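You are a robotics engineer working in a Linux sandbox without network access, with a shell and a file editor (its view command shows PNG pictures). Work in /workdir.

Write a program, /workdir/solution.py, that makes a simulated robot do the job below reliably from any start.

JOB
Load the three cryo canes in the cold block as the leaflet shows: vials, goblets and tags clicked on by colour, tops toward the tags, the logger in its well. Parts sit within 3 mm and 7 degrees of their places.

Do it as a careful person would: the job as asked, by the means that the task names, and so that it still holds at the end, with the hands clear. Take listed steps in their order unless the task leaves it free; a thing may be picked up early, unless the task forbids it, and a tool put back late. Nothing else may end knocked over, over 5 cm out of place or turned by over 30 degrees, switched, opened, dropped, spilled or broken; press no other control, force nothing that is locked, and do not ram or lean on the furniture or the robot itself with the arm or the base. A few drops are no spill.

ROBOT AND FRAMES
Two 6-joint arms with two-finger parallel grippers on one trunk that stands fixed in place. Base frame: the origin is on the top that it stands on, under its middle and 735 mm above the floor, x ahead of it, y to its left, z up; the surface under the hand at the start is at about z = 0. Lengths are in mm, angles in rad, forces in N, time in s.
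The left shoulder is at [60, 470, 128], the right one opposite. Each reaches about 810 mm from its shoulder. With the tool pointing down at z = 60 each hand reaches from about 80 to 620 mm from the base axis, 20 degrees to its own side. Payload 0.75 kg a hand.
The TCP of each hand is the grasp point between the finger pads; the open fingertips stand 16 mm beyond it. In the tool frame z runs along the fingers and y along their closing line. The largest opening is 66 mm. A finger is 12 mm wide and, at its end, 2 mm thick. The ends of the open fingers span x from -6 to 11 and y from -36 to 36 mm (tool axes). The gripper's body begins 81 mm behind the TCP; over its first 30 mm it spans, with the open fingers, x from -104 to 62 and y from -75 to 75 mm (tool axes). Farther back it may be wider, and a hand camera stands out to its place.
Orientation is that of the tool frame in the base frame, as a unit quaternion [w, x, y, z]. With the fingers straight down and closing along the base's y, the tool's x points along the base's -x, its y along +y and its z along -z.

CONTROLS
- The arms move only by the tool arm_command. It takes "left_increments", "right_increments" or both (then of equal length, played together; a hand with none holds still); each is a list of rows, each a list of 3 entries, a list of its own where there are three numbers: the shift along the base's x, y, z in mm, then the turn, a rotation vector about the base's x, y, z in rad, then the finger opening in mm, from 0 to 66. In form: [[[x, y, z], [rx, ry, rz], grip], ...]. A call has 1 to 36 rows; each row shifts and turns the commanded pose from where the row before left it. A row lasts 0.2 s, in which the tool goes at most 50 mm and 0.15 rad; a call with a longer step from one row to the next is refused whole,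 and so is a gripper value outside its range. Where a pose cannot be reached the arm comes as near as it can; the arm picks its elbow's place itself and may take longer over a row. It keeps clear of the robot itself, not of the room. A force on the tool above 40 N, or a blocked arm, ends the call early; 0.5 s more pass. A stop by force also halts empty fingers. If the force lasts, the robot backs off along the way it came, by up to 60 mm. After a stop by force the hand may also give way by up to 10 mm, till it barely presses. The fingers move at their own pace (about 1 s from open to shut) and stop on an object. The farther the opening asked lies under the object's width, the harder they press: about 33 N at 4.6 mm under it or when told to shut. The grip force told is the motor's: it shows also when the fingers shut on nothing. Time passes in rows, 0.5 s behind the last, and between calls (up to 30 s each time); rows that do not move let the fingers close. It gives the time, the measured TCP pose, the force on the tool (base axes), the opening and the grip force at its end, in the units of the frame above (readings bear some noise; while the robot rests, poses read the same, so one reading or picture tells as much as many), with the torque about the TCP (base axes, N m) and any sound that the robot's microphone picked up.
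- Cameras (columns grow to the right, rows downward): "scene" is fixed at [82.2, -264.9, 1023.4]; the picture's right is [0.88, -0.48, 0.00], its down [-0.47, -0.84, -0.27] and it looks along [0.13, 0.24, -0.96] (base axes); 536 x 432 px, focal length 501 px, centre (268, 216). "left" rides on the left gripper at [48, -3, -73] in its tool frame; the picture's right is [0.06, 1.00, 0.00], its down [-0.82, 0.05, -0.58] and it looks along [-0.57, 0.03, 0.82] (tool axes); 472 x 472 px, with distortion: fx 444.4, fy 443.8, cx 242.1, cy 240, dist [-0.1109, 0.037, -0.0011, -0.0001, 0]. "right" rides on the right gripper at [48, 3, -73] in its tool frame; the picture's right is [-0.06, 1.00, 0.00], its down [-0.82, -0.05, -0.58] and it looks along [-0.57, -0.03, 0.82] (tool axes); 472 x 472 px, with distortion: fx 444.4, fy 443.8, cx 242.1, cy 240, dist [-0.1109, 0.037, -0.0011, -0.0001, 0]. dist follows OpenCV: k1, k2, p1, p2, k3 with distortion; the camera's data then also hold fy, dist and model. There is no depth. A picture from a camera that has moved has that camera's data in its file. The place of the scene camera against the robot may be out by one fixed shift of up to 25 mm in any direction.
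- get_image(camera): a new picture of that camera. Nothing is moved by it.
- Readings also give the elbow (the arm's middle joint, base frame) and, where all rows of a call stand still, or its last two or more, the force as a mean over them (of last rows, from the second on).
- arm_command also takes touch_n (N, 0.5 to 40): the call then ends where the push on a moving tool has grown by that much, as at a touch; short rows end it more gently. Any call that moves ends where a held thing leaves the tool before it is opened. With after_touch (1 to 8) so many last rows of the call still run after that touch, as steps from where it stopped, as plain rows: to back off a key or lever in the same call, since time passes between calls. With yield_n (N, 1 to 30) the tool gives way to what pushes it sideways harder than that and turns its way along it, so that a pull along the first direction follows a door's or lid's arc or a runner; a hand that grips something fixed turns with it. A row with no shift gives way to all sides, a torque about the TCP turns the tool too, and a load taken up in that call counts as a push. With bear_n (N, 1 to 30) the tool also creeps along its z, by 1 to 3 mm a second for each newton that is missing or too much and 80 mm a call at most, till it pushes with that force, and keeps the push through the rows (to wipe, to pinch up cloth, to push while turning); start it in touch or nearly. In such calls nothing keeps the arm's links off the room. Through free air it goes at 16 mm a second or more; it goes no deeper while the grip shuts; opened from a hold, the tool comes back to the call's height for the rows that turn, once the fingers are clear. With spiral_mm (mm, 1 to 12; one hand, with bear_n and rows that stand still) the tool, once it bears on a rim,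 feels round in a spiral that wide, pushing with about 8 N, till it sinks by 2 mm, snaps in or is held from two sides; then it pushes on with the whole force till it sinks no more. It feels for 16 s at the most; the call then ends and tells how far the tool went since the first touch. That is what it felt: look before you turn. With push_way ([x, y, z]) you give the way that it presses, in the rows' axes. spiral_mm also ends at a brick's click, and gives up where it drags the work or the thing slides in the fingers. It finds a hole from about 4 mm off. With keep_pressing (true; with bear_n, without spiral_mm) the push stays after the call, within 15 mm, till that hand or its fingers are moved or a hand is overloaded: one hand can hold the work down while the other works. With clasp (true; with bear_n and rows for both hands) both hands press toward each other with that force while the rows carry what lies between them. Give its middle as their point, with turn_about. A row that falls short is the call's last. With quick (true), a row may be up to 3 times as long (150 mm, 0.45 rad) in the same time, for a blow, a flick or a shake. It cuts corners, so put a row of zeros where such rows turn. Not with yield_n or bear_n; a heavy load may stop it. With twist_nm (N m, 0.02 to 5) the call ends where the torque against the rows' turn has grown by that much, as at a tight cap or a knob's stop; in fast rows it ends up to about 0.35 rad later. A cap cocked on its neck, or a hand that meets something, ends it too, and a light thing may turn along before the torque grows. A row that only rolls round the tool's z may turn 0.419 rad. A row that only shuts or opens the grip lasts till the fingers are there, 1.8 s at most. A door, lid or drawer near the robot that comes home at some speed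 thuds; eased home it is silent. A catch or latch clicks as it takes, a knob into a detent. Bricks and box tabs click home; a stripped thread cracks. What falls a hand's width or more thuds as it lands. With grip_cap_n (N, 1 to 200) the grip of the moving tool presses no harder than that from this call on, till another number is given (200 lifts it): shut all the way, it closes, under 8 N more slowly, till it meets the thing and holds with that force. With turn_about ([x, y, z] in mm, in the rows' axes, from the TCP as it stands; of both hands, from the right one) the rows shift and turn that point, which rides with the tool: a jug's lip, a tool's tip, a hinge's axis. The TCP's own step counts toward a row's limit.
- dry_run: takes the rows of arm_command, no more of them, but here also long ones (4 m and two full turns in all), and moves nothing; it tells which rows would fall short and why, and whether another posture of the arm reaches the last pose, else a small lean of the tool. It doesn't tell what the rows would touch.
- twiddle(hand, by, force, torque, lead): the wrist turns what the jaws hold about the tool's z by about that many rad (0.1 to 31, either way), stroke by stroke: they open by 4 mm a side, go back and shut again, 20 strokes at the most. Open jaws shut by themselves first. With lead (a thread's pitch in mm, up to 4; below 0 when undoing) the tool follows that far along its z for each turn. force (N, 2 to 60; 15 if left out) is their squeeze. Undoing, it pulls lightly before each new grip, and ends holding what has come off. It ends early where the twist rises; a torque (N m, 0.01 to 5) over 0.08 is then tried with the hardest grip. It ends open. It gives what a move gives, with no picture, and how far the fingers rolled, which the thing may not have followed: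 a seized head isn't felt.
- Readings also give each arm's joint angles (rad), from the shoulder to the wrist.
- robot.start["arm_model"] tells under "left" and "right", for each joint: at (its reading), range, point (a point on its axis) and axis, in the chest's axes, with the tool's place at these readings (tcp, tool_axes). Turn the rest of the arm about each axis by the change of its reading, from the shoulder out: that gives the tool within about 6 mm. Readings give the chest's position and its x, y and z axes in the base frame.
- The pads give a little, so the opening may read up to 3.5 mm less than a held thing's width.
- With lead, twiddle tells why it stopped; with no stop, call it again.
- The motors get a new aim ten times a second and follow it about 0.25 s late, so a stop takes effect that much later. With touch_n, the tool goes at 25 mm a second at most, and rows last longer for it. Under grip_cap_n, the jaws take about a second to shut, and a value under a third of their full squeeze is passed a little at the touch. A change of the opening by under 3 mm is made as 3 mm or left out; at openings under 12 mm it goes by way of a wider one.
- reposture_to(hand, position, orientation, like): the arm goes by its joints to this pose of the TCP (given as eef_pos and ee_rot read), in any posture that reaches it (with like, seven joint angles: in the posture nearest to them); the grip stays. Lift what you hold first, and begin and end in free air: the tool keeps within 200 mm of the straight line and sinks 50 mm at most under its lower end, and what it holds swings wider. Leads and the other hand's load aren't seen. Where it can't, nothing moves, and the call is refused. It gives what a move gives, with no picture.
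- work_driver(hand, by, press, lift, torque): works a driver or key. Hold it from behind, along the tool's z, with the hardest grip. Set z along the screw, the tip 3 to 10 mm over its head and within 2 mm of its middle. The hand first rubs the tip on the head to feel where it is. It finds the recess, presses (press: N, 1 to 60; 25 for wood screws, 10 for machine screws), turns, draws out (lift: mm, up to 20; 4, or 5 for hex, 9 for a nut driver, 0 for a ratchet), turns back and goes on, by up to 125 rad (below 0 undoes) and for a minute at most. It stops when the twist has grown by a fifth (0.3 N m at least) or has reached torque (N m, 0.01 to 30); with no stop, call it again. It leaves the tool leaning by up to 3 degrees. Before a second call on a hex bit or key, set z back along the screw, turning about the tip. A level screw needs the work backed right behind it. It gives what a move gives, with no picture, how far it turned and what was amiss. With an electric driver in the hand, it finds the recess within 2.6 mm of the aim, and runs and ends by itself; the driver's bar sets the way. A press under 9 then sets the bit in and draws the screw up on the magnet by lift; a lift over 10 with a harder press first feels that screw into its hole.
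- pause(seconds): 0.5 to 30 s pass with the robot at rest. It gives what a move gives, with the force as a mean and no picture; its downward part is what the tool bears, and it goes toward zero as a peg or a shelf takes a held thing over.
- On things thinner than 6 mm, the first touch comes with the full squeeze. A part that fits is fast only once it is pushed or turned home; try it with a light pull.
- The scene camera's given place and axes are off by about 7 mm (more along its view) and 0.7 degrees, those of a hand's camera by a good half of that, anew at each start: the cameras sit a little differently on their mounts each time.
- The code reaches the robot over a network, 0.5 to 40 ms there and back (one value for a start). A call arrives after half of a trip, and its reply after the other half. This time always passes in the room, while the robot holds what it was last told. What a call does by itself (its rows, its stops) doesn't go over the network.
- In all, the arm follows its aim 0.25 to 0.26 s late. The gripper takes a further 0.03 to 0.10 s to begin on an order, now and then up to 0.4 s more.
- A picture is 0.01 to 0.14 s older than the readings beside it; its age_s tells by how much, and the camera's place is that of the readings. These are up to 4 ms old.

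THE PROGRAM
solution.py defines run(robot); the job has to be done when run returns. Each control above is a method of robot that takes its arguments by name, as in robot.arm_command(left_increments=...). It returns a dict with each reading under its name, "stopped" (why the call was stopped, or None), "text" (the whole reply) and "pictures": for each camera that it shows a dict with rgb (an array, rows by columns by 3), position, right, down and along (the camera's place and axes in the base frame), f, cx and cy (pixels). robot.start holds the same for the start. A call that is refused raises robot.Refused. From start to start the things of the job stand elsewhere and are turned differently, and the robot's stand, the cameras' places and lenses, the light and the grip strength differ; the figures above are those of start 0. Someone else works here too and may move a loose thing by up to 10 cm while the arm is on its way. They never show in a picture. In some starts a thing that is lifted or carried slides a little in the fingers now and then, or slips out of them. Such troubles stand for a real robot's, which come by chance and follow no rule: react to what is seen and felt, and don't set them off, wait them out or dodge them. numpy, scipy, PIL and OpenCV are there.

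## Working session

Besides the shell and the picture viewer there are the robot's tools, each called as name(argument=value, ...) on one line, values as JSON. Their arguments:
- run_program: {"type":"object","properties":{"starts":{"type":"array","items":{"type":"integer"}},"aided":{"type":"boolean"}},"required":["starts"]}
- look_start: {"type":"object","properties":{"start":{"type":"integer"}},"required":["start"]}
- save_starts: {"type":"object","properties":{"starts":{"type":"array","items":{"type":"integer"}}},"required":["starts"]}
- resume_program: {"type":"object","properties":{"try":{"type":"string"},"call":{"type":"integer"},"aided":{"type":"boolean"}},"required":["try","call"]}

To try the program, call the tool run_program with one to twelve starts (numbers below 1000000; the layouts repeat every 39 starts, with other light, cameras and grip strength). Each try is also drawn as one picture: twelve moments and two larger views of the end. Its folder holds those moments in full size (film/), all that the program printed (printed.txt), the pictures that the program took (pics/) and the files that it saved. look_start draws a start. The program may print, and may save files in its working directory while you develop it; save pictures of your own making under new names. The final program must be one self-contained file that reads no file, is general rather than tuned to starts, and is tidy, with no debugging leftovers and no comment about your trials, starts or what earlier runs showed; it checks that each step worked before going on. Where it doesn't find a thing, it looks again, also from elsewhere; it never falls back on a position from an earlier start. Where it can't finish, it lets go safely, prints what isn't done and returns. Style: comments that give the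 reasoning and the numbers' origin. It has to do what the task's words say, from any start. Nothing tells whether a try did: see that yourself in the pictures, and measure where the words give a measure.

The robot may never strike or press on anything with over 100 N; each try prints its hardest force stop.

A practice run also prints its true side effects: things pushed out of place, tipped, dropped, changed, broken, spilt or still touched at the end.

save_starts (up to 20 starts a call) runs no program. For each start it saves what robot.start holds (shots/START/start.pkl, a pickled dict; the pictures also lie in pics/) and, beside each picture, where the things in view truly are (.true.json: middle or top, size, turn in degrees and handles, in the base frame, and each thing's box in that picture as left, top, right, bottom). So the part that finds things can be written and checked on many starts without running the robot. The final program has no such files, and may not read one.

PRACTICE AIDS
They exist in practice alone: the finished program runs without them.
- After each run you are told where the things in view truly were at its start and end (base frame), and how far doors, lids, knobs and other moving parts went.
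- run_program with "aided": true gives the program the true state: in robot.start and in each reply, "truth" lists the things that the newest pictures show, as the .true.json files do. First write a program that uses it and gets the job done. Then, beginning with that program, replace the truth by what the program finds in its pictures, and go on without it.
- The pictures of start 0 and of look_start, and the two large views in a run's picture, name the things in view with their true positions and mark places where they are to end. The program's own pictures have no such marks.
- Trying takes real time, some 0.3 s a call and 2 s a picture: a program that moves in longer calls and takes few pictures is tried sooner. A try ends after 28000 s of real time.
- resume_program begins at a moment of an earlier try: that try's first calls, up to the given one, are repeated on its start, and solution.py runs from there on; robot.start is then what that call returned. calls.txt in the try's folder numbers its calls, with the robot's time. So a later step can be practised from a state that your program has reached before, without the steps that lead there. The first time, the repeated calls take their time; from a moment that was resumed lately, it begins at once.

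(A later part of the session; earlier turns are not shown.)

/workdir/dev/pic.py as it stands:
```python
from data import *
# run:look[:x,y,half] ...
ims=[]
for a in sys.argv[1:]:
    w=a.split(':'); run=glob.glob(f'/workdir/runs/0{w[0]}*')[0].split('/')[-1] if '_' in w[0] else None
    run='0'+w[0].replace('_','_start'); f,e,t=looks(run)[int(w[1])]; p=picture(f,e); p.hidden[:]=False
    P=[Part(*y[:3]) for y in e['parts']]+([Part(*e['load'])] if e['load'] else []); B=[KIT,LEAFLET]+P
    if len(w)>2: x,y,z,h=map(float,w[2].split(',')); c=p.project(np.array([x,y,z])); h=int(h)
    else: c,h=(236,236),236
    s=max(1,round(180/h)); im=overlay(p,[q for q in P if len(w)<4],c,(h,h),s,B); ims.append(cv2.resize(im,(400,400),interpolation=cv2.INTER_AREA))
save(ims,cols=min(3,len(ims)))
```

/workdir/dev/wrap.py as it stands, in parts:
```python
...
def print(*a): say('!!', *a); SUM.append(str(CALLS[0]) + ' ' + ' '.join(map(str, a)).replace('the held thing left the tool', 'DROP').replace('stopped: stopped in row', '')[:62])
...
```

```bash
cd /workdir; cat src/50_find.py src/60_room.py src/70_bench.py
```

```text
# ---------------------------------------------------------------- finding the parts

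WORK_AREA = np.array([[20, -620], [640, 620]])  # the mat and as far round it as a part may get
COARSEST = 1.0  # mm per pixel at which a part can still be told


def ground(points, bodies):
    """Height of what lies under each point."""
    eye = np.r_[points[:, :2].mean(0), 1e5]
    rays = unit(np.c_[points[:, :2], np.zeros(len(points))] - eye)
    return eye[2] + cast(eye, rays, bodies)[0] * rays[:, 2]


def resting(part, bodies):
    """The part's pose when it is let down on the bodies where it is."""
    middle, (low, high) = part.pose[:3, 3], part.shape.bounds[:, part.long_axis]
    if part.stands:
        disc = middle + 0.6 * part.radius * np.array([[1, 0, 0], [-1, 0, 0], [0, 1, 0], [0, -1, 0], [0, 0, 0]])
        return pose(np.r_[middle[:2], np.median(ground(disc, bodies)) + high],
                    rot_x(0 if part.pose[2, 2] > 0 else np.pi))
    along, aside = np.linspace(low + 2, high - 2, 2 * int(high / 2.5)), np.array([-0.3, 0, 0.3]) * part.radius
    points = np.stack(np.broadcast_arrays(along[:, None], aside, 0), -1) @ rot_z(part.heading()).T + middle
    belly = 0 if part.kind == 'cane' else np.sqrt(part.radius ** 2 - aside ** 2)
    heights = (ground(points.reshape(-1, 3), bodies).reshape(-1, 3) + belly).max(1)
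    # It lies on the two points, one each side of its middle, that hold the middle highest.
    back, front = along < 0, along >= 0
    slopes = (heights[front] - heights[back, None]) / (along[front] - along[back, None])
    middles = heights[front] - slopes * along[front]
    best = np.unravel_index((middles - 1e-3 * np.abs(slopes)).argmax(), middles.shape)
    return part.laid(np.r_[middle[:2], middles[best]], part.heading(), np.clip(slopes[best], -0.35, 0.35))


class Patch:
    """The hues seen round a place, against those that the other bodies would show there."""

    def __init__(self, picture, others, middle, radius):
        self.picture, self.eye = picture, picture.pose[:3, 3]
        self.step = max(1.0, radius / 45)
        offsets = np.arange(-radius, radius, self.step)
        flat = np.stack(np.meshgrid(offsets, offsets), -1).reshape(-1, 2)
        across = unit(np.cross(middle - self.eye, picture.pose[:3, 0]))
        points = middle + flat @ [across, unit(np.cross(across, middle - self.eye))]
        self.pixels, self.rays = picture.project(points), unit(points - self.eye)
        self.shown = picture.shows(self.pixels) & (self.rays @ picture.pose[:3, 2] > 0.6)
        self.seen = picture.at(picture.hues, self.pixels)
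        self.depth, material, _, _ = cast(self.eye, self.rays, others)
        self.without = AGREE[material, self.seen]

    def draw(self, part):
        """Where the part lies in the patch, where it would be seen, and its material there."""
        depth, material, _ = part.shape.cast(apply(inverse(part.pose), self.eye), self.rays @ part.pose[:3, :3])
        return np.isfinite(depth), (depth < self.depth) & self.shown, material

    def centre_on(self, part, hue, pixel):
        """Shift the part, level, till what it shows of that hue has its middle at the pixel."""
        _, seen, material = self.draw(part)
        seen &= HUE_OF[material] == hue
        if seen.any():
            aim, now = self.picture.on_level([pixel, self.pixels[seen].mean(0)], part.pose[2, 3])
            part.pose[:3, 3] += aim - now

    def weigh(self, part):
        """The mm2 that the part explains, how well its worst hue agrees, and how much of it is in view."""
        covered, seen, material = self.draw(part)
        agree, hues = AGREE[material, self.seen], HUE_OF[material]
        shares = [agree[seen & (hues == hue)].mean() for hue in HUES[:-1] if np.sum(seen & (hues == hue)) > 15]
        if not shares:
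            return 0.0, 0.0, 0.0
        coloured = covered & (hues != GREY)
        return (agree - self.without)[seen].sum() * self.step ** 2, min(shares), seen[coloured].mean()


def weigh(picture, bodies, part):
    reach = np.abs(part.shape.bounds).max() + 6
    return Patch(picture, [b for b in bodies if b is not part], part.pose[:3, 3], reach).weigh(part)


def fit(picture, bodies, part, mm=2.5, degrees=5.0):
    """Fit a part that is at rest to the picture's edges; returns the share of its edges found."""
    others = [b for b in bodies if b is not part]
    for share in (1.0, 0.5):
        part.pose = resting(part, others)
        yaw = degrees * share * 25 / max(25, np.abs(part.shape.bounds).max())
        doubt = spread((mm * share, mm * share, 0.8), (yaw / 3, yaw / 3, yaw))
        match = Match(picture, others + [part], [part], {part: doubt})
    if not part.stands:
        part.pose = part.laid(part.pose[:3, 3], part.heading(), np.arcsin(part.pose[2, part.long_axis]))
    if part.kind == 'goblet':
        turn_to_straws(picture, part)
    part.grain = picture.grain(part.pose[:3, 3])
    return match.score


def straws_show(picture, at):
    """How much the place where a goblet's straws would be is streaked, and brighter than its flanks."""
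    axis, toward = at[:3, 2], unit(picture.pose[:3, 3] - apply(at, [0, 0, 52]))
    aside = unit(np.cross(axis, toward))
    line = apply(at, [[0, 0, z] for z in (49, 50.5, 52, 53.5, 55)]) + 4 * np.cross(aside, axis)
    pixels = picture.project(line[:, None] + np.arange(-7.5, 7.6, 0.5)[:, None] * aside)
    if not picture.shows(pixels).all():
        return None
    levels = np.median(np.log(picture.sample(pixels).min(2) + 8), axis=0)
    streaks = np.median(np.abs(levels[:-6] + levels[6:] - 2 * levels[3:-3]))
    return streaks, levels[8:-8].mean() - max(levels[:3].mean(), levels[-3:].mean())


def turn_to_straws(picture, goblet):
    """A goblet's green tube looks the same from both ends, so see at which one the straws are."""
    turned = goblet.pose @ pose((0, 0, -13.8), rot_y(np.pi) @ rot_z(np.pi))
    here, there = (straws_show(picture, at) for at in (goblet.pose, turned))
    weight = picture.grain(turned[:3, 3]) ** -2
    goblet.straws += weight * sum(sign * np.clip(seen[0] + 0.2 * seen[1] - 0.06, -0.06, 0.15)
                                  for sign, seen in ((1, here), (-1, there)) if seen is not None)
    if goblet.straws < 0:
        goblet.pose, goblet.straws = turned, -goblet.straws


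def stray_blobs(picture, bodies, coarsest):
    """Patches of colour that no known body accounts for: hue, pixels and the height under them."""
    step = 1 if picture.grain(np.r_[picture.pose[:2, 3], 0]) > 0.6 else 2
    pixels, eye = picture.grid(step), picture.pose[:3, 3]
    hues = np.where(picture.shows(pixels), picture.at(picture.hues, pixels), GREY)
    asked = hues < PINK
    if not asked.any():
        return []
    rays = picture.rays(pixels[asked])
    depth, material, _, _ = cast(eye, rays, bodies)
    points, expected, grain = np.zeros((*hues.shape, 3)), np.full(hues.shape, GREY), np.zeros(hues.shape)
    points[asked], expected[asked] = eye + rays * depth[:, None], HUE_OF[material]
    grain[asked] = depth / picture.focal[0]
    inside = ((points[..., :2] > WORK_AREA[0]) & (points[..., :2] < WORK_AREA[1])).all(2) & (grain < coarsest)
    inside[asked] &= material != MATERIAL['paper']
    blobs = []
    for hue in HUES[:PINK]:
        known = cv2.dilate(((hues == hue) & (expected == hue)).astype(np.uint8), np.ones((7, 7), np.uint8))
        count, labels = cv2.connectedComponents(((hues == hue) & inside & (known == 0)).astype(np.uint8))
        areas = np.bincount(labels.ravel(), (step * grain.ravel()) ** 2)
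        blobs += [(areas[k], hue, pixels[labels == k], np.median(points[labels == k, 2]))
                  for k in range(1, count) if (15 if hue == YELLOW else 45) < areas[k] < 7000]
    return [blob[1:] for blob in sorted(blobs, key=lambda blob: -blob[0])]


def guesses(picture, bodies, hue, pixels, floor):
    """Parts at rest that might make this blob, each with the pixel to centre it on, if any."""
    points, colour = picture.on_level(pixels, floor + 7), list(HUE)[hue]
    middle = points.mean(0)
    long = np.r_[np.linalg.eigh(np.cov(points[:, :2].T))[1][:, 1], 0]
    ends = np.percentile((points - middle) @ long, [0.5, 99.5])
    # Each option is a kind, a turn, and a point of its axis that lies at a given pixel.
    options = []
    if np.ptp(ends) > 40:
        # Only one end of a long thing may be in view, so each end is tried.
        for way, (kind, reach) in itertools.product((1, -1), (('goblet', (-60, 46)), ('cane', (-145, 145)))):
            options += [(kind, np.arctan2(*way * long[1::-1]), at, picture.project(middle + end * long))
                        for at, end in zip(reach[::way], ends)]
    if np.ptp(ends) < 70:
        # Two caps that touch make one long blob, so its ends are tried as well as its middle.
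        spots = [middle + (end - 6 * np.sign(end)) * long for end in ends if np.ptp(ends) > 26 and hue != YELLOW]
        for pixel in [pixels.mean(0)] + [picture.project(spot) for spot in spots]:
            for kind, at, step in (('vial', 18, 12), ('tag', 0, 20), ('logger', 14, 15)):
                options += [(kind, heading, at, pixel) for heading in np.radians(np.arange(0, 360, step))]
            options += [('tag', rot_x(0), 0, pixel), ('tag', rot_x(np.pi), 0, pixel), ('logger', rot_x(0), 14, pixel)]
    for kind, turn, at, pixel in options:
        if (kind, colour) not in STOCK or kind == 'cane' and any(b.shape is PART_SHAPES[kind, colour] for b in bodies):
            continue
        part = Part(kind, colour, np.eye(4))
        part.pose = part.laid((0, 0, floor + 7), turn) if np.isscalar(turn) else pose((0, 0, floor + 7), turn)
        for settled in (False, True):
            if settled:
                part.pose = resting(part, bodies)
            anchor = part.pose[:3, 3] + at * part.pose[:3, part.long_axis]
            part.pose[:3, 3] += picture.on_level(pixel, anchor[2])[0] - anchor
        yield part, None if kind in ('goblet', 'cane') else pixel


def find_parts(picture, bodies, coarsest):
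    """The parts that the picture shows and that are not yet among the bodies."""
    found = []
    for hue, pixels, floor in stray_blobs(picture, bodies, coarsest):
        known, patches, stances = bodies + found, {}, {}
        middle = picture.on_level(pixels, floor + 12).mean(0)
        for part, pixel in guesses(picture, known, hue, pixels, floor):
            reach = {'cane': 260, 'goblet': 110, 'tag': 24}.get(part.kind, 48)
            if reach not in patches:
                patches[reach] = Patch(picture, known, middle, reach)
            if pixel is not None:
                patches[reach].centre_on(part, hue, pixel)
            stance = part.kind, round(part.pose[2, 2]), part.kind == 'cane' and part.heading() > 0
            stances.setdefault(stance, []).append((patches[reach].weigh(part)[0], part))
        ranked = sorted((max(tries, key=lambda t: t[0]) for tries in stances.values()), key=lambda t: -t[0])
        # A small blob that is cut off by the fingers or the border could be part of anything.
        cut = not picture.shows(pixels[:, None] + [[4, 0], [-4, 0], [0, 4], [0, -4]]).all()
        verdicts = []
        for gain, part in ranked[:4]:
            if gain > max(25, 0.5 * ranked[0][0]):
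                edges = fit(picture, known, part, 3.0, 8.0)
                gain, agree, in_view = weigh(picture, known, part)
                sure = (in_view > {'cane': 0.4, 'goblet': 0.45}.get(part.kind, 0.7) and gain > 40 and agree > 0.5
                        and edges > 0.3 and not (cut and part.kind == 'tag'))
                # Blur widens every blob, which favours the fatter guess; the unusual must do better.
                unusual = part.kind == 'cane' or part.kind in ('tag', 'logger') and part.pose[2, 2] < 0.7
                verdicts.append((gain * (1 + edges) * (0.8 if unusual else 1), sure, part))
        if verdicts:
            _, sure, part = max(verdicts, key=lambda verdict: verdict[0])
            found += [part] * bool(sure)
    return found

# ---------------------------------------------------------------- room for the hand

def finger_points(opening):
    """Points on the fingers, which are wedges: the slopes are those of their edges in the pictures."""
    back = np.array([0, 2, 4, 7, 10, 13, 17, 22, 28, 36, 46, 58, 72, 88.0])[:, None, None]
    xs = -5 - 0.365 * back + np.linspace(0, 1, 5)[:, None] * (10 + 0.565 * back)
    ys = np.minimum(opening / 2 + 0.1 * back + np.array([0, 0.5, 1]) * (2.2 + 0.33 * back), 75)
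    one = np.stack(np.broadcast_arrays(xs, ys, -back), -1).reshape(-1, 3)
    return np.r_[one, one * [1, -1, 1]]


# The gripper's body as the task gives it, kept as wide up to the wrist, and the camera on it.
BODY_POINTS = np.array([*itertools.product(np.linspace(-108, 59, 9), np.linspace(-75, 75, 8), (-97, -127, -160)),
                        *itertools.product((-50, 50), (-50, 50), (-200, -250)),
                        *itertools.product((30, 64), (-22, 0, 22), (-76, -97))], float)


def clearance(points, bodies, enough=30.0):
    """The least distance of the points from the table and the bodies, up to enough."""
    least = min(points[:, 2].min(), enough)
    for body in bodies:
        local = apply(inverse(body.pose), points)
        near = ((local > body.shape.bounds[0] - least) & (local < body.shape.bounds[1] + least)).all(1)
        if near.any():
            least = min(least, body.shape.distance(local[near]).min())
        if least < 0:
            break
    return least


def comfortable(q):
    return q is not None and (q > PLAN_LOWEST).all() and (q < PLAN_HIGHEST).all()


def outline_points(part):
    """Points over a part's surface, in its own frame."""
    return part.shape.edges(np.array([300.0, 0, 0]))[::3, :3]


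def robot_feet(base):
    """The arms' feet and the pole between them, as the scene pictures show them."""
    rods = [rod('black', 42, 0, 900)]
    for side in SIDES.values():
        rods += [rod('black', 105, 0, 25, *shoulder(side)[:2]), rod('black', 60, 0, 190, *shoulder(side)[:2])]
    return Body(Shape(rods=rods), base)


# ---------------------------------------------------------------- ways to hold a part

def twins(part, at):
    """The poses that are as good as this one, and that leave the part's y axis level."""
    if part.kind == 'cane':
        return [at]
    step = 20 if abs(at[2, 2]) > 0.7 else 180
    return [at @ pose(turn=rot_z(roll)) for roll in np.radians(np.arange(0, 360, step))]


def rolled_like(part, at, like):
    """The pose at, rolled about a round part's axis to come nearest to the pose like."""
    y = at[:3, :3].T @ like[:3, 1]
    return at if part.kind == 'cane' else at @ pose(turn=rot_z(np.arctan2(-y[0], y[1])))


def grips(part):
    """Poses of the hand in the part's frame, each with a cost."""
    if part.kind == 'cane':
        # The lane's rims leave no room beside the strip, so a cane is held by a pair of prongs.
        prongs = [x + a * GOBLET_PRONGS for x in GOBLET_SEATS for a in (-1, 1)] if part.colour == 'green' else \
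                 [x + a * VIAL_PRONGS for x in VIAL_SEATS for a in (-1, 1)]
        return [(pose((x, 0, 5.5 + 5 * abs(np.sin(lean))), hand_turn(yaw, lean)), abs(x) / 25)
                for x in prongs if abs(x) < 45 for yaw in (0, np.pi) for lean in np.radians(range(-24, 25, 8))]
    middle, reach = {'vial': (0, 18), 'goblet': (0, 33), 'tag': (0, 0), 'logger': (9, 9)}[part.kind]
    return [(pose((0, 0, middle + shift), hand_turn(0, lean)) @ pose((0, 0, 2.8)), abs(shift) / 9)
            for shift in range(-reach, reach + 1, 3) for lean in np.radians(np.arange(-180, 180, 7.5))]


# ---------------------------------------------------------------- what lies where

class Seat:
    """Where a part is to end: a pose in the kit's frame, or in the frame of another seat's part."""

    def __init__(self, kind, colour, at, on=None):
        self.kind, self.colour, self.at, self.on = kind, colour, at, on
        self.part, self.clicked, self.tries = None, False, 0

    def __str__(self):
        return str(Part(self.kind, self.colour, self.at))

    @property
    def pose(self):
        return self.at if self.on is None else self.on.part.pose @ self.at

    def takes(self, at):
        """Whether a part in this pose is in the seat. The limits lie between a seat's play and its rim."""
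        off = inverse(self.pose) @ at
        if self.kind == 'cane':
            aside = np.abs(apply(off, [[-145, 0, 0], [145, 0, 0]])[:, 1]).max()
            return aside < 1.7 and abs(off[0, 3]) < 2.2 and abs(off[1, 2]) < 0.08
        return np.linalg.norm(off[:3, 3]) < 2.8 and off[2, 2] > np.cos(np.radians(7))


def leaflet_steps():
    """The seats, in the leaflet's order."""
    canes = {colour: Seat('cane', colour, pose((x, LANE_Y, BLOCK_TOP), rot_z(np.pi / 2)))
             for colour, x in LANES.items()}
    tubes = [Seat(kind, colour, pose((x, 0, STRIP + TUBE_RADIUS), rot_y(np.pi / 2)), canes[colour])
             for kind, colour, xs in (('vial', 'red', VIAL_SEATS), ('vial', 'blue', VIAL_SEATS),
                                      ('goblet', 'green', GOBLET_SEATS)) for x in xs]
    tags = [Seat('tag', colour, pose((STUD_X, 0, STRIP + 7)), cane) for colour, cane in canes.items()]
    return [*canes.values(), *tubes, *tags, Seat('logger', 'yellow', pose((*WELL, BLOCK_TOP + 23)))]


CELLS = np.array([(x, y, MAT_TOP) for x in range(60, 601, 20) for y in range(-560, 561, 20)], float)
LANE_PLAY = spread((0.25, 0.6, 0.05), (0.01, 0.01, 0.08))


class Bench:
    """The parts known so far. Every hand picture brings them and the arms' calibration up to date."""

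    def __init__(self, robot, calibration):
        self.robot, self.calibration = robot, calibration
        self.parts = racked_canes()
        self.unseen = np.ones(len(CELLS), bool)
        self.lost = {}  # where a part of each kind and colour was last missed

    def bodies(self, without=None):
        free = [part for part in self.parts if part is not without and not part.host]
        return [KIT, LEAFLET] + free + self.riders(free)

    def riders(self, hosts):
        """The parts that are clicked on these canes, moved to where the canes are now."""
        riders = [part for part in self.parts if part.host in hosts]
        for part in riders:
            part.pose = part.host.pose @ part.seat.at
        return riders

    def obstacles(self, without=None):
        return self.bodies(without) + [robot_feet(nudge(self.calibration.base, self.calibration.state[:6]))]

    def loose(self, kind, colour):
        return [part for part in self.parts if (part.kind, part.colour, part.seat) == (kind, colour, None)]

    def look(self, arm, focus=None):
        """Take a hand picture and learn from it, above all where the part in focus is."""
        picture = Picture(self.robot.get_image(camera=arm.name)['pictures'][arm.name])
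        expected, doubt, slope = self.calibration.expect(arm.side, arm.q, arm.mount)
        picture.pose = expected.copy()
        self.mask(picture, arm)
        # A cane has a little play in its lane; the one in focus is placed along with the camera.
        canes = [focus] if focus and focus.seat and focus.kind == 'cane' else []
        steady = [KIT] + (canes or [part for part in self.bodies()[2:] if part.seat or part.grain == np.inf])
        for boldness in (1, 1, 4):
            before = {thing: thing.pose.copy() for thing in [picture] + canes}
            match = Match(picture, self.with_load(arm, picture), steady,
                          {picture: boldness * doubt, **{cane: LANE_PLAY for cane in canes}})
            picture.located = match.score > 0.55 and match.count > 25
            if picture.located:
                self.calibration.correct(arm.side, arm.q, arm.mount, slope, picture.pose, match.cov[picture])
                break
            for thing, at in before.items():
                thing.pose = at
        bodies = self.with_load(arm, picture)
        picture.sort_hues(bodies)
        if arm.load:
            self.fit_load(picture, arm, bodies)
        if picture.located or np.trace(doubt[:3, :3]) < 50:
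            self.update(picture, arm, focus)
        return picture

    def with_load(self, arm, picture):
        if not arm.load:
            return self.bodies()
        arm.load.pose = picture.pose @ inverse(arm.mount) @ arm.hold
        return self.bodies() + [arm.load] + self.riders([arm.load])

    def mask(self, picture, arm):
        """Hide the robot in the picture, but not the logger or a load in the fingers' shade, which are as dark."""
        picture.hide_robot()
        for body in self.with_load(arm, picture)[2:]:
            if body.kind == 'logger' or body is arm.load:
                points = apply(body.pose, outline_points(body))
                points = points[(points - picture.pose[:3, 3]) @ picture.pose[:3, 2] > 40]
                if len(points):
                    picture.hidden &= ~picture.cover(points, 14)
        for finger in np.split(finger_points(2 * arm.load.radius if arm.load else arm.opening), 2):
            picture.hidden |= picture.cover(apply(picture.pose @ inverse(arm.mount), finger[finger[:, 2] > -50]), 2)

    def fit_load(self, picture, arm, bodies):
        """Measure how the part sits in the fingers. They centre it, but it can slide and pitch between them."""
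        hand, load = picture.pose @ inverse(arm.mount), arm.load
        turn = np.kron(np.eye(2), hand[:3, :3])
        for boldness in (1, 3):
            doubt = spread((2 * boldness, 0.4, 0.8 * boldness), (1.0, 2.5 * boldness, 1.0))
            load.pose = hand @ arm.hold
            for share in (1, 0.3):
                match = Match(picture, bodies, [load], {load: share * turn @ doubt @ turn.T})
            picture.load_score = match.score
            if picture.load_score > 0.55:
                arm.hold = inverse(hand) @ rolled_like(load, load.pose, hand @ arm.hold)
                break
        load.pose = hand @ arm.hold

    def update(self, picture, arm, focus):
        """Refit or forget the loose parts in view, and add the ones that are new."""
        load = [arm.load] + self.riders([arm.load]) if arm.load else []
        for part in [part for part in self.parts if not part.seat]:
            grain, bodies = picture.grain(part.pose[:3, 3]), self.bodies() + load
            if grain > COARSEST or (part.pose[:3, 3] - picture.pose[:3, 3]) @ picture.pose[:3, 2] < 40:
                continue
            _, agree, in_view = weigh(picture, bodies, part)
            if in_view > {'cane': 0.25, 'goblet': 0.4}.get(part.kind, 0.6):
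                if part is focus or agree < 0.7 or grain < 0.7 * part.grain:
                    edges = fit(picture, bodies, part)
                    if edges < 0.25 or weigh(picture, bodies, part)[1] < 0.5:
                        self.forget(part)
        for part in find_parts(picture, self.bodies() + load, COARSEST):
            if sum(other.shape is part.shape for other in {*self.parts, *load}
                   if other.seat or other in load) < STOCK[part.kind, part.colour]:
                self.parts.append(part)
                for rider in self.parts:
                    if rider.host and rider.host.shape is part.shape:
                        rider.host = part
        around = CELLS[:, None] + 22 * np.array([[1, 0, 0], [-1, 0, 0], [0, 1, 0], [0, -1, 0], [0, 0, 1]])
        offsets = CELLS - picture.pose[:3, 3]
        self.unseen &= ~(picture.shows(picture.project(around)).all(1) & (unit(offsets) @ picture.pose[:3, 2] > 0.75)
                         & (np.linalg.norm(offsets, axis=1) < 0.9 * COARSEST * picture.focal[0]))

    def forget(self, part):
        """The part is no longer where it was, so what lies round there has to be looked at anew."""
        if part in self.parts:
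            self.parts.remove(part)
        if part.seat:
            part.seat.part, part.seat.clicked = None, False
        self.lost[part.kind, part.colour] = part.pose[:2, 3]
        self.unseen |= np.linalg.norm(CELLS[:, :2] - part.pose[:2, 3], axis=1) < 160

    def sighting(self, picture, part):
        """Whether the picture shows the place of a seated part, and the part's pose if it is there."""
        bodies, believed = self.bodies(), part.pose
        if part not in bodies or weigh(picture, bodies, part)[2] < (0.1 if part.kind == 'cane' else 0.4):
            return False, None
        turns = {'cane': (0.3, 6, 0.5), 'goblet': (1, 1, 1)}.get(part.kind, (3, 3, 3))
        for share in (1.0, 0.4):
            match = Match(picture, bodies, [part], {part: share ** 2 * spread((1.2, 1.2, 0.8), turns)})
        agree, found, part.pose = weigh(picture, bodies, part)[1], part.pose, believed
        return True, (found if match.score > 0.4 and agree > 0.55 else None)

    def check(self, picture, part):
        """Whether the picture shows a part in its seat (None: it can't tell); if not, the part counts as loose."""
        shown, found = self.sighting(picture, part)
        if not shown or not picture.located:
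            return None
        # What has clicked cannot be half in its seat.
        if found is not None and (part.seat.clicked or part.seat.takes(found)):
            return True
        self.forget(part)
        if found is not None:
            part.pose, part.seat, part.host = found, None, None
            self.parts.append(part)
        return False

    def free_place(self, part, roots):
        """A point on bare mat or table with room for the part, in good reach from these shoulders."""
        radius, obstacles = np.abs(part.shape.bounds).max() + 18, self.obstacles(part)
        offsets = np.arange(-radius, radius, 2.5)
        disc = np.array([(x, y, 0) for x in offsets for y in offsets if np.hypot(x, y) < radius])
        reach = np.abs(np.linalg.norm(CELLS[:, None, :2] - np.array(roots)[:, :2], axis=2) - 400).max(1)
        cost = np.maximum(reach, 90) + 0.2 * np.linalg.norm(CELLS - part.pose[:3, 3], axis=1) + 200 * self.unseen
        for cell in CELLS[np.argsort(cost)]:
            heights = ground(cell + disc, obstacles)
            if np.ptp(heights) < 0.5 and heights.max() < MAT_TOP + 0.5:
                return np.r_[cell[:2], heights.max()]
        raise Trouble('there is no free place to lay it down')
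```

```bash
cd /workdir; cat dev/wrap.py dev/n.sh dev/data.py dev/calls.py; ls runs; ls runs/013_start0 | head -30
```

```text
import pickle, time, traceback, sys, builtins
np.set_printoptions(precision=1, suppress=True, linewidth=250)
LOG = []; LASTPIC = [None]; NOTES = open('notes.txt', 'w'); CALLS = [0]; CLOCK = [0]; SUM = []; DY = [0]; LOOKS = [0]
def say(*a): builtins.print(CALLS[0], *a, file=NOTES, flush=True)
def print(*a): say('!!', *a); SUM.append(str(CALLS[0]) + ' ' + ' '.join(map(str, a)).replace('the held thing left the tool', 'DROP').replace('stopped: stopped in row', '')[:62])
class Recorder:
    def __init__(s, robot): s.robot = robot; s.start = robot.start; s.Refused = robot.Refused
    def __getattr__(s, name):
        def call(**k):
            r = getattr(s.robot, name)(**k); CALLS[0] += 1; CLOCK[0] = r.get('clock', CLOCK[0])
            e = {a: b for a, b in r.items() if a != 'pictures'}
            if name == 'get_image': LASTPIC[0] = e
            LOG.append(dict(kind='call', name=name, args=k, r=e, n=CALLS[0]))
            if r.get('stopped'): say('   STOPPED', r['stopped'], '|', [l for l in r['text'].split('\n') if ':' not in l or len(l) > 90])
            if r.get('heard'): say('   heard', r['heard'])
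            return r
        return call
def true_of(part):
    c = [np.array(x['centre']) - [0, DY[0], 6 * (part.kind == 'cane')] - part.pose[:3, 3] for x in (LASTPIC[0] or {}).get('truth') or [] if x['name'].split()[-1] == part.kind]
    return min(c, key=np.linalg.norm) if c else ''
def hook(cls, name, after=None, before=None):
    old = getattr(cls, name)
    def new(self, *a, **k):
        pre = before(self, *a, **k) if before else None
        r = old(self, *a, **k)
        if after: after(self, r, pre, *a, **k)
        return r
    setattr(cls, name, new)
def after_look(self, p, pre, arm, focus=None):
    before, known = pre; DY[0] = round(-self.calibration.base[1, 3] / 50) * 50
    LOG.append(dict(kind='look', name=arm.name, pose=p.pose, score=float(p.located), q=arm.q, mount=arm.mount, opening=arm.opening, n=CALLS[0], dy=DY[0],
                    parts=[(x.kind, x.colour, x.pose.copy(), bool(x.seat)) for x in self.parts], load=arm.load and (arm.load.kind, arm.load.colour, arm.load.pose.copy())))
    say('      look', LOOKS[0], arm.name[0], arm.hand()[:3, 3].round(), '' if p.located else 'UNLOCATED', gap(arm.hand(), before)[:3],
        *(['hold', round(p.load_score, 2), arm.hold[:3, 3], np.degrees(np.arcsin(arm.hold[:3, arm.load.long_axis].clip(-1, 1))), true_of(arm.load)] if arm.load else []),
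        *['+%s%s' % (x, x.pose[:3, 3].round()) for x in self.parts if x not in known], *['-%s%s' % (x, x.pose[:3, 3].round()) for x in known if x not in self.parts])
    LOOKS[0] += 1
hook(Bench, 'look', after_look, lambda self, arm, focus=None: (arm.hand(), list(self.parts)))
hook(Arm, 'settle', lambda self, e, n, *a, **k: CALLS[0] > n and say('      settle', CALLS[0] - n, round(e, 1), gap(self.hand(), a[0])[:3]), lambda *a, **k: CALLS[0])
hook(Arm, 'send', lambda self, *a, **k: LOG.append(dict(kind='sent', name=self.name, command=self.command.copy(), q=self.q.copy(), n=CALLS[0])))
hook(Arm, 'press', lambda self, r, pre, f: say('   press', f, 'calls', CALLS[0] - pre[0], 'F', self.force, 'clicked' * self.clicked, 'moved', gap(self.hand(), pre[1])[:3], 'at', self.load and (self.hand() @ self.hold)[:3, 3]), lambda self, f: (CALLS[0], self.hand()))
hook(Bench, 'sighting', lambda self, r, pre, p, part: r[0] and say('   sighting', part, r[1] is not None and gap(r[1], part.seat.pose) * [1, 1, 1, 57, 57, 57]))
hook(Job, 'tamp', lambda self, r, pre, plan, seat: print(seat, 'tamped', seat.clicked))
hook(Job, 'choose', lambda self, r, t, seat: say('==', seat, seat.pose[:2, 3].round(), r[0].arm.name, 'from', r[0].part.pose[:3, 3].round(), 'cost', round(r[0].cost, 1), 'direct' if r[1] else 'RELAY %s' % r[0].end[:3, 3].round(), r[0].grip[:3, 3], round(r[0].opening),
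     'lean', [round(np.degrees(np.arccos(min(1, -(at @ r[0].grip)[2, 2])))) for at in (r[0].start, r[0].end)], 't', round(CLOCK[0]), round(time.process_time() - t, 1)), lambda *a: time.process_time())
_work = work if 'work' in globals() else run
def run(robot):
    t = time.time(); c = time.process_time()
    try: _work(Recorder(robot))
    except Exception: traceback.print_exc(file=NOTES); builtins.print(traceback.format_exc()[-200:])
    finally:
        NOTES.flush(); pickle.dump(LOG, open('log.pkl', 'wb')); builtins.print('real', round(time.time() - t), 'cpu', round(time.process_time() - c), 'calls', CALLS[0], SUM[:8])
#!/bin/bash
# notes between two call numbers, without plain looks unless a 4th arg is given
awk -v a=$2 -v b=$3 '$1>=a && $1<=b' /workdir/runs/$1/notes.txt | { if [ -z "$4" ]; then grep -v "look [0-9]* . \[[^]]*\]  \[[^]]*\]$" | grep -v " settle [1-5] "; else cat; fi; } | sed 's/  */ /g; s/\[ /[/g; s/ \]/]/g; s/; the commanded pose.*//' | cut -c1-${W:-170}
import sys, glob, pickle, os; sys.path.insert(0,'/workdir')
from util import loadpic, mont
from lib import *
np.set_printoptions(precision=2,suppress=True,linewidth=200)
def looks(run):
    """(file, look entry, truth) for every hand look of a run"""
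    L=pickle.load(open(f'/workdir/runs/{run}/log.pkl','rb')); out=[]; last=None
    files=sorted((f for f in glob.glob(f'/workdir/runs/{run}/pics/*.png') if not os.path.basename(f).startswith('000')),key=lambda f:int(os.path.basename(f).split('_')[0])); k=-1
    for e in L:
        if e['kind']=='call' and e['name']=='get_image': last=e; k+=1
        if e['kind']=='look' and k<len(files): out.append((files[k],e,last['r'].get('truth')))
    return out
def picture(f,e):
    p=Picture(loadpic(f)); p.hide_robot(); p.pose=e['pose'].copy(); p.rgb=loadpic(f)['rgb']; return p
def rect(p,centre,yaw,half,s,z):
    a=np.arange(-half[0],half[0],1/s); b=np.arange(half[1],-half[1],-1/s)
    X=np.stack(np.broadcast_arrays(a[None],b[:,None],0),-1)@rot_z(yaw).T+[centre[0],centre[1],z]
    uv=p.project(X).astype(np.float32); im=cv2.remap(p.rgb,uv[...,0],uv[...,1],cv2.INTER_CUBIC)
    for t in range(-int(half[0])//5*5,int(half[0]),5):
        u=int((t+half[0])*s); cv2.line(im,(u,0),(u,10 if t%10==0 else 5),(255,255,0),1)
        if t%10==0: cv2.putText(im,str(t),(u-10,22),0,.35,(255,255,0),1)
    return im

RUNS=['009_start1','009_start12']+['010_start%d'%i for i in (0,2,3,5,8,11,14,16,21,23,27,34)]
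def shift_of(run):
    for f,e,t in looks(run):
        for x in t or []:
            if x['name']=='red cane': return x['centre'][1]+225
def true_part(x,dy):
    c=np.array(x['centre'])-[0,dy,0]; w=x['name'].split(); kind=w[-1]; yaw=np.radians(x['yaw'])
    colour={'logger':'yellow','goblet':'green'}.get(kind,w[0])
    if (kind,colour) not in STOCK: return None
    if kind=='cane': return Part(kind,colour,pose(c-[0,0,6],rot_z(yaw+np.pi)))
    if kind in('tag','logger'): return Part(kind,colour,pose(c))
    return Part(kind,colour,pose(c+[0,0,.4],rot_z(yaw+np.pi)@rot_y(np.pi/2)))
def overlay(p,parts,centre,half,s=4,bodies=None):
    """zoomed crop round a pixel with the parts' visible edges"""
    x0,y0=int(centre[0]-half[0]),int(centre[1]-half[1])
    M=np.array([[s,0,-x0*s+(s-1)/2],[0,s,-y0*s+(s-1)/2]],float)
    im=cv2.warpAffine(p.rgb,M,(2*half[0]*s,2*half[1]*s),flags=cv2.INTER_CUBIC)
    im=(255*(im/255.)**.7).astype(np.uint8)
    for q in parts:
        o=Outline.of(p,(bodies or [KIT])+[q] if q not in (bodies or []) else bodies,[q],0)
        if o:
            for v in p.project(o.points)@M[:,:2].T+M[:,2]: cv2.circle(im,(int(round(v[0])),int(round(v[1]))),1,(255,255,0),-1)
    return im
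def save(ims,name='a',cols=None):
    cols=cols or len(ims); h=max(i.shape[0] for i in ims); w=max(i.shape[1] for i in ims)
    ims=[np.pad(i,((0,h-i.shape[0]),(0,w-i.shape[1]),(0,0))) for i in ims]; ims+=[0*ims[0]]*(-len(ims)%cols)
    cv2.imwrite(f'/workdir/v/{name}.png',np.vstack([np.hstack(ims[k:k+cols]) for k in range(0,len(ims),cols)])[...,::-1])
import pickle,sys,numpy as np
np.set_printoptions(precision=1,suppress=True,linewidth=200)
L=pickle.load(open(f'/workdir/runs/{sys.argv[1]}/log.pkl','rb'))
c={e['n']:e for e in L if e['kind']=='call'}
for n in range(int(sys.argv[2]),int(sys.argv[3])+1):
    e=c[n]; r=e['r']
    if e['name']=='get_image':
        print(n,'img',*[(x['name'],x['centre'],x['yaw'],x['tilt'],x['foot_top_z']) for x in r.get('truth') or [] if len(sys.argv)>4 and sys.argv[4] in x['name']]); continue
    s=e['args'].get('hand') or [k for k in e['args'] if 'incr' in k][0].split('_')[0]
    rows=e['args'].get(s+'_increments',[[[0,0,0],0,0]])
    print(n,s[0],r['clock'],'cmd',np.sum([a[0] for a in rows],0),len(rows),rows[-1][2].__round__(),'pos',r[s+'_eef_pos'],'F',r[s+'_contact_force'],'open',r[s+'_opening'],r[s+'_grip_force'],r.get('heard',''),r['stopped'] or '')
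002_start1
004_start1
005_start1
006_start1
007_start1
008_start1
008_start3
009_start1
009_start12
010_start0
010_start11
010_start14
010_start16
010_start2
010_start21
010_start23
010_start27
010_start3
010_start34
010_start5
010_start8
011_start1
012_start0
012_start1
013_start0
013_start12
013_start16
013_start23
013_start3
013_start5
calls.txt
film
film.png
log.pkl
notes.txt
pics
printed.txt
solution.py
```

```bash
cd /workdir/dev; export OMP_NUM_THREADS=1 OPENBLAS_NUM_THREADS=1; sed -i "s/; run=glob.glob.*else None//" pic.py; python pic.py 13_5:136:308,-105,55,60 13_0:39:272,315,14,180 13_12:62:272,217,14,180 13_23:48 13_16:6 13_16:7; sed -n 30,52p ../src/40_see.py
```

```text
        """The pixels within so many of the convex outline of these points."""
        mask = np.zeros((self.height, self.width), np.uint8)
        cv2.fillConvexPoly(mask, cv2.convexHull(np.rint(self.project(points)).astype(np.int32)), 1)
        return cv2.dilate(mask, np.ones((2 * margin + 1,) * 2, np.uint8)) > 0

    def grid(self, step):
        return np.stack(np.meshgrid(np.arange(0, self.width, step), np.arange(0, self.height, step)), -1)

    def sort_hues(self, bodies):
        """Give each pixel one of HUES, after taking out the light's colour as the bare bench shows it."""
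        logs = np.log(self.image + 8)
        pixels = self.grid(12).reshape(-1, 2)
        depth, material, _, _ = cast(self.pose[:3, 3], self.rays(pixels), bodies)
        bare = self.shows(pixels) & (depth < 1200) & np.isin(material, [MATERIAL[m] for m in ('table', 'mat', 'steel')])
        if bare.sum() > 20:
            logs -= np.median(self.at(logs, pixels[bare]) - np.log(SHADES[material[bare], 0] + 8), axis=0)
        # Chroma is counted from midway between the mat's and the table's, which lie 0.11 apart.
        redness, blueness = logs[..., 0] - logs[..., 1] + 0.05, logs[..., 2] - logs[..., 1] - 0.01
        strength, angle = np.hypot(redness, blueness), np.degrees(np.arctan2(blueness, redness))
        level = np.exp(logs.max(2))
        coloured = strength > 0.12 + 8 / level
        reddish = coloured & (np.abs(angle) < 35)
        self.hues = np.select([reddish & (strength > 0.53), reddish, coloured & (angle > 90) & (angle < 165),
```

View /workdir/v/a.png

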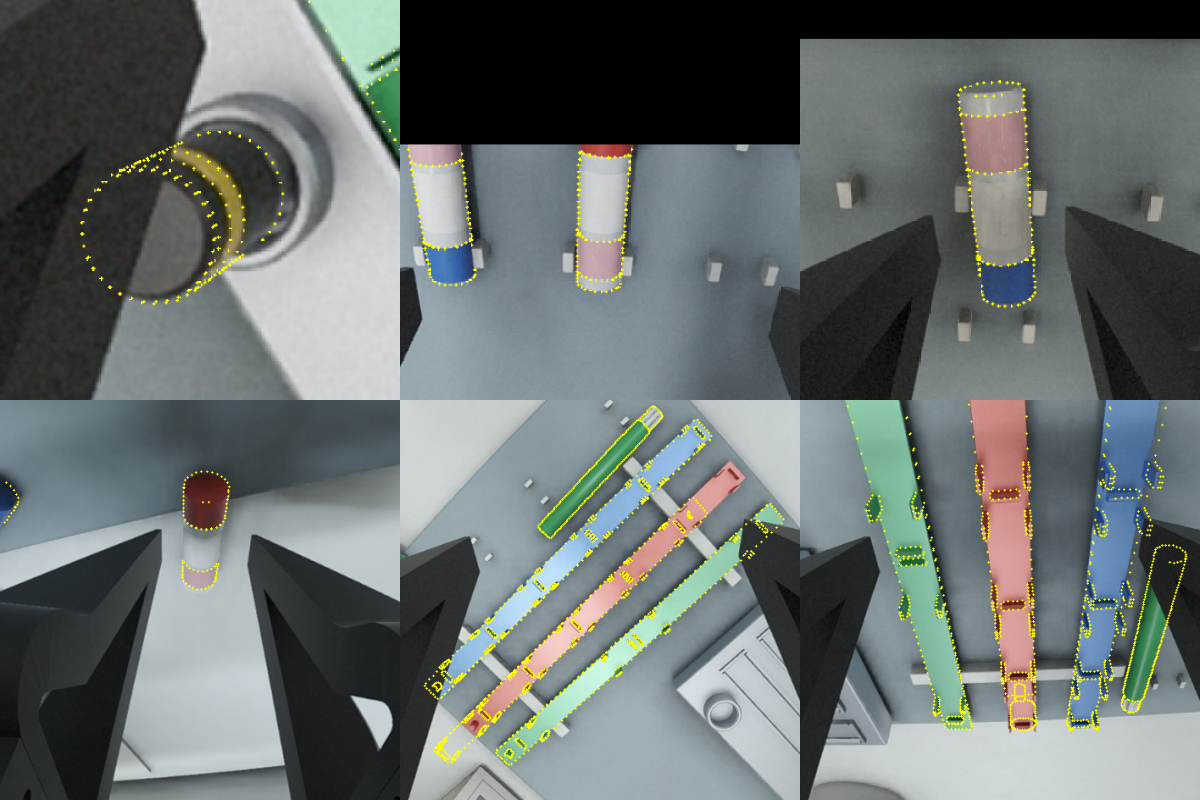

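```bash
cd /workdir; tail -12 runs/013_start5/notes.txt | cut -c1-200; echo; grep -n '!!\|STOPPED\|==' runs/013_start0/notes.txt | sed 's/  */ /g' | cut -c1-150 | awk 'NR>8' | grep -v "made out" | head -70
```

```text
627    sighting blue vial [-0.  -0.  -0.   0.6 -0.   0.1]
627    sighting green goblet [ 0.9 -0.1  0.2 -0.1  0.  -0.8]
627    sighting red tag [-0.   0.  -0.  -0.1 -0.9  0. ]
627    sighting blue tag [ 0.1 -0.1 -0.  -0.2 -0.2  0. ]
627    sighting green tag [ 0.1  0.  -0.   0.  -0.5 -0. ]
630       look 136 r [ 231. -104.  153.]  [-0.2 -0.1  0.2]
630    sighting red vial [ 0.   0.1 -0.  -0.3 -0.  -0.3]
630    sighting blue vial [-0.1 -0.  -0.1 -0.5  0.   0.1]
630    sighting green goblet [ 1.4 -0.1  0.2  0.1  0.   0.4]
630    sighting logger [-2.5 -0.6 -0.2 -0.   9.1  0. ]
633       look 137 l [216.  31. 144.]  [-0.5  0.1 -0.4] +logger[303. -98.  64.] -logger[ 307. -104.   64.]
634 !! Not done: the logger at y = [ 308. -105.]

72:176 == red vial [204. 12.] left from [272. 315. 14.] cost 1.3 direct [-2.8 0. -0.4] 26 lean [8, 8] t 246 4.2
78:188 == red vial [204. 12.] left from [272. 315. 14.] cost 1.3 direct [-2.8 0. -0.4] 26 lean [8, 8] t 270 3.9
84:200 == red vial [204. 12.] left from [272. 315. 14.] cost 1.3 direct [-2.8 0. -0.4] 26 lean [8, 8] t 287 4.1
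90:212 == red vial [204. 12.] left from [272. 315. 14.] cost 1.3 direct [-2.8 0. -0.4] 26 lean [8, 8] t 304 4.1
96:224 == red vial [204. 12.] left from [272. 315. 14.] cost 1.3 direct [-2.8 0. -0.4] 26 lean [8, 8] t 321 4.1
102:236 == red vial [204. 12.] left from [272. 315. 14.] cost 1.3 direct [-2.8 0. -0.4] 26 lean [8, 8] t 338 4.1
108:248 == red vial [204. 12.] left from [272. 315. 14.] cost 1.3 direct [-2.8 0. -0.4] 26 lean [8, 8] t 356 4.1
114:260 == red vial [204. 12.] left from [272. 315. 14.] cost 1.3 direct [-2.8 0. -0.4] 26 lean [8, 8] t 373 4.2
120:272 == red vial [204. 12.] left from [272. 315. 14.] cost 1.3 direct [-2.8 0. -0.4] 26 lean [8, 8] t 390 4.3
126:284 == red vial [204. 12.] left from [272. 315. 14.] cost 1.3 direct [-2.8 0. -0.4] 26 lean [8, 8] t 408 4.2
132:296 == red vial [204. -41.] left from [272. 315. 14.] cost 4.7 direct [ 2.7 0. -0.7] 26 lean [15, 15] t 425 9.8
147:336 == red vial [204. -93.] left from [425. 296. 14.] cost 5.6 RELAY [120. 120. 6.] [2.8 0. 9. ] 26 lean [0, 0] t 492 35.4
153:356 == red vial [204. -93.] right from [119. 121. 6.] cost 0.5 direct [2.8 0. 0. ] 26 lean [0, 0] t 557 5.4
168:388 == blue vial [240. 118.] left from [174. 355. 14.] cost 0.1 direct [-2.8 0. -0. ] 26 lean [0, 0] t 614 2.6
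181:414 == blue vial [240. 65.] left from [314. 315. 14.] cost 0.1 direct [-2.8 0. -0. ] 26 lean [0, 0] t 646 1.7
195:449 == blue vial [240. 12.] left from [456. 241. 14.] cost 1.4 direct [-2.8 0. -0.4] 26 lean [7, 8] t 686 4.2
211:496 == blue vial [240. -41.] right from [272. 220. 14.] cost 4.9 direct [ 2.7 0. -0.7] 26 lean [15, 15] t 740 6.8
215:506 !! blue vial: the fingers did not close on it
217:515 == blue vial [240. -41.] right from [273. 220. 14.] cost 5.1 direct [ 2.7 0. -0.7] 26 lean [15, 15] t 790 8.1
220:524 !! blue vial: the fingers did not close on it
222:533 == blue vial [240. -41.] right from [273. 220. 14.] cost 5.1 direct [ 2.7 0. -0.7] 26 lean [15, 15] t 838 8.0
225:542 !! blue vial: the fingers did not close on it
227:551 == blue vial [240. -41.] right from [273. 220. 14.] cost 5.2 direct [ 2.7 0. -0.7] 26 lean [15, 15] t 887 8.0
230:560 !! blue vial: the fingers did not close on it
232:568 == blue vial [240. -41.] right from [273. 220. 14.] cost 5.2 direct [ 2.7 0. -0.7] 26 lean [15, 15] t 933 8.3
235:577 !! blue vial: the fingers did not close on it
237:586 == blue vial [240. -41.] right from [273. 220. 14.] cost 5.2 direct [ 2.7 0. -0.7] 26 lean [15, 15] t 982 8.5
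240:595 !! blue vial: the fingers did not close on it
242:604 == blue vial [240. -41.] right from [273. 220. 14.] cost 5.1 direct [ 2.7 0. -0.7] 26 lean [15, 15] t 1030 8.0
245:613 !! blue vial: the fingers did not close on it
247:622 == blue vial [240. -41.] right from [273. 220. 14.] cost 5.2 direct [ 2.7 0. -0.7] 26 lean [15, 15] t 1078 8.4
250:631 !! blue vial: the fingers did not close on it
252:640 == blue vial [240. -41.] right from [273. 220. 14.] cost 5.2 direct [ 2.7 0. -0.7] 26 lean [15, 15] t 1126 8.3
255:649 !! blue vial: the fingers did not close on it
257:658 == blue vial [240. -41.] right from [273. 220. 14.] cost 5.1 direct [ 2.7 0. -0.7] 26 lean [15, 15] t 1174 8.3
260:667 !! blue vial: the fingers did not close on it
262:675 == blue vial [240. -94.] right from [273. 220. 14.] cost 5.2 direct [ 2.7 0. -0.7] 26 lean [15, 15] t 1221 10.1
266:687 !! blue vial: the fingers did not close on it
268:696 == blue vial [240. -94.] right from [273. 220. 14.] cost 5.3 direct [ 2.7 0. 14.3] 26 lean [15, 15] t 1273 10.2
273:710 !! blue vial: the fingers did not close on it
275:719 == blue vial [240. -94.] right from [273. 220. 14.] cost 5.2 direct [ 2.7 0. -0.7] 26 lean [15, 15] t 1331 10.1
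278:728 !! blue vial: the fingers did not close on it
280:737 == blue vial [240. -94.] right from [273. 220. 14.] cost 5.2 direct [ 2.7 0. -0.7] 26 lean [15, 15] t 1381 10.2
283:746 !! blue vial: the fingers did not close on it
285:755 == blue vial [240. -94.] right from [273. 220. 14.] cost 5.2 direct [ 2.7 0. -0.7] 26 lean [15, 15] t 1431 10.1
289:765 !! blue vial: the fingers did not close on it
291:774 == blue vial [240. -94.] right from [273. 220. 14.] cost 5.2 direct [ 2.7 0. -0.7] 26 lean [15, 15] t 1481 10.3
294:783 !! blue vial: the fingers did not close on it
296:792 == blue vial [240. -94.] right from [273. 220. 14.] cost 5.2 direct [ 2.7 0. -0.7] 26 lean [15, 15] t 1531 10.2
299:801 !! blue vial: the fingers did not close on it
301:810 == blue vial [240. -94.] right from [273. 220. 14.] cost 5.2 direct [ 2.7 0. -0.7] 26 lean [15, 15] t 1581 10.2
305:821 !! blue vial: the fingers did not close on it
307:830 == blue vial [240. -94.] right from [273. 220. 14.] cost 5.2 direct [ 2.7 0. -0.7] 26 lean [15, 15] t 1633 10.2
311:842 !! blue vial: the fingers did not close on it
313:851 == blue vial [240. -94.] right from [273. 220. 14.] cost 5.2 direct [ 2.7 0. -0.7] 26 lean [15, 15] t 1686 10.3
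317:862 !! blue vial: the fingers did not close on it
318:867 == green goblet [277. 80.] right from [ 397. -315. 14.] cost 0.0 direct [2.8 0. 0. ] 26 lean [0, 0] t 1726 0.4
331:898 == green goblet [277. -49.] right from [ 243. -324. 14.] cost 0.5 direct [-2.8 0. -0. ] 26 lean [0, 0] t 1768 0.4
345:926 == red tag [204. 157.] right from [365. 115. 15.] cost 0.4 direct [ 0.4 0. -2.8] 29 lean [7, 7] t 1807 1.3
357:952 == blue tag [241. 156.] left from [365. 165. 15.] cost 0.3 direct [ 0. 0. -2.8] 29 lean [0, 0] t 1843 0.0
383:1046 STOPPED stopped in row 5 (left hand): the force on the tool passed its limit at 40 N (the readings are from after the stop); the commanded po
386:1051 !! blue tag: it is not in its place
390:1059 == blue tag [240. 157.] left from [379. 241. 14.] cost 0.4 RELAY [380. 440. 6.] [2.8 0. 3. ] 26 lean [0, 0] t 1956 8.3
397:1084 == blue tag [240. 157.] left from [468. 164. 15.] cost 0.9 RELAY [440. 260. 15.] [-0.4 0. -2.8] 29 lean [8, 7] t 1996 6.8
403:1105 == blue tag [240. 157.] left from [382. 323. 14.] cost 0.7 RELAY [460. 440. 6.] [2.8 0. 6. ] 26 lean [0, 0] t 2039 7.0
409:1125 == blue tag [240. 157.] right from [ 419. -130. 31.] cost 0.3 RELAY [ 420. -120. 31.] [0. 0. 6.2] 31 lean [1, 0] t 2075 6.5
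417:1151 == blue tag [240. 157.] left from [273. 220. 14.] cost 1.1 RELAY [120. 200. 6.] [2.8 0. 0. ] 26 lean [0, 0] t 2110 7.6
421:1161 !! blue tag: the fingers did not close on it
422:1166 == blue tag [240. 157.] left from [381. 440. 6.] cost 0.0 RELAY [380. 440. 6.] [2.8 0. 0. ] 26 lean [0, 0] t 2143 6.2
430:1188 == blue tag [240. 157.] left from [440. 260. 15.] cost 0.0 RELAY [440. 260. 15.] [ 0. 0. -2.8] 29 lean [0, 0] t 2184 6.0
```

```bash
cd /workdir; python - <<'E'
import glob,json,collections
c=collections.Counter()
for s in range(39):
    seen={}
    for f in glob.glob(f'shots/{s}/**/*.true.json',recursive=True):
        d=json.load(open(f)); d=d if isinstance(d,list) else d.get('things',d)
        for x in d:
            if 'cane' in x['name']: seen[x['name']]=(round(x['centre'][0]),round(x['centre'][1]),round(x['yaw']))
    c[tuple(sorted((k[0],v[0],v[2]) for k,v in seen.items()))]+=1
print(c)
E
ls shots | wc -l
```

```text
Counter({(('b', 325, 180), ('g', 325, 180), ('r', 325, 180)): 37, (('b', 325, -180), ('g', 325, -180), ('r', 325, -180)): 2})
40
```

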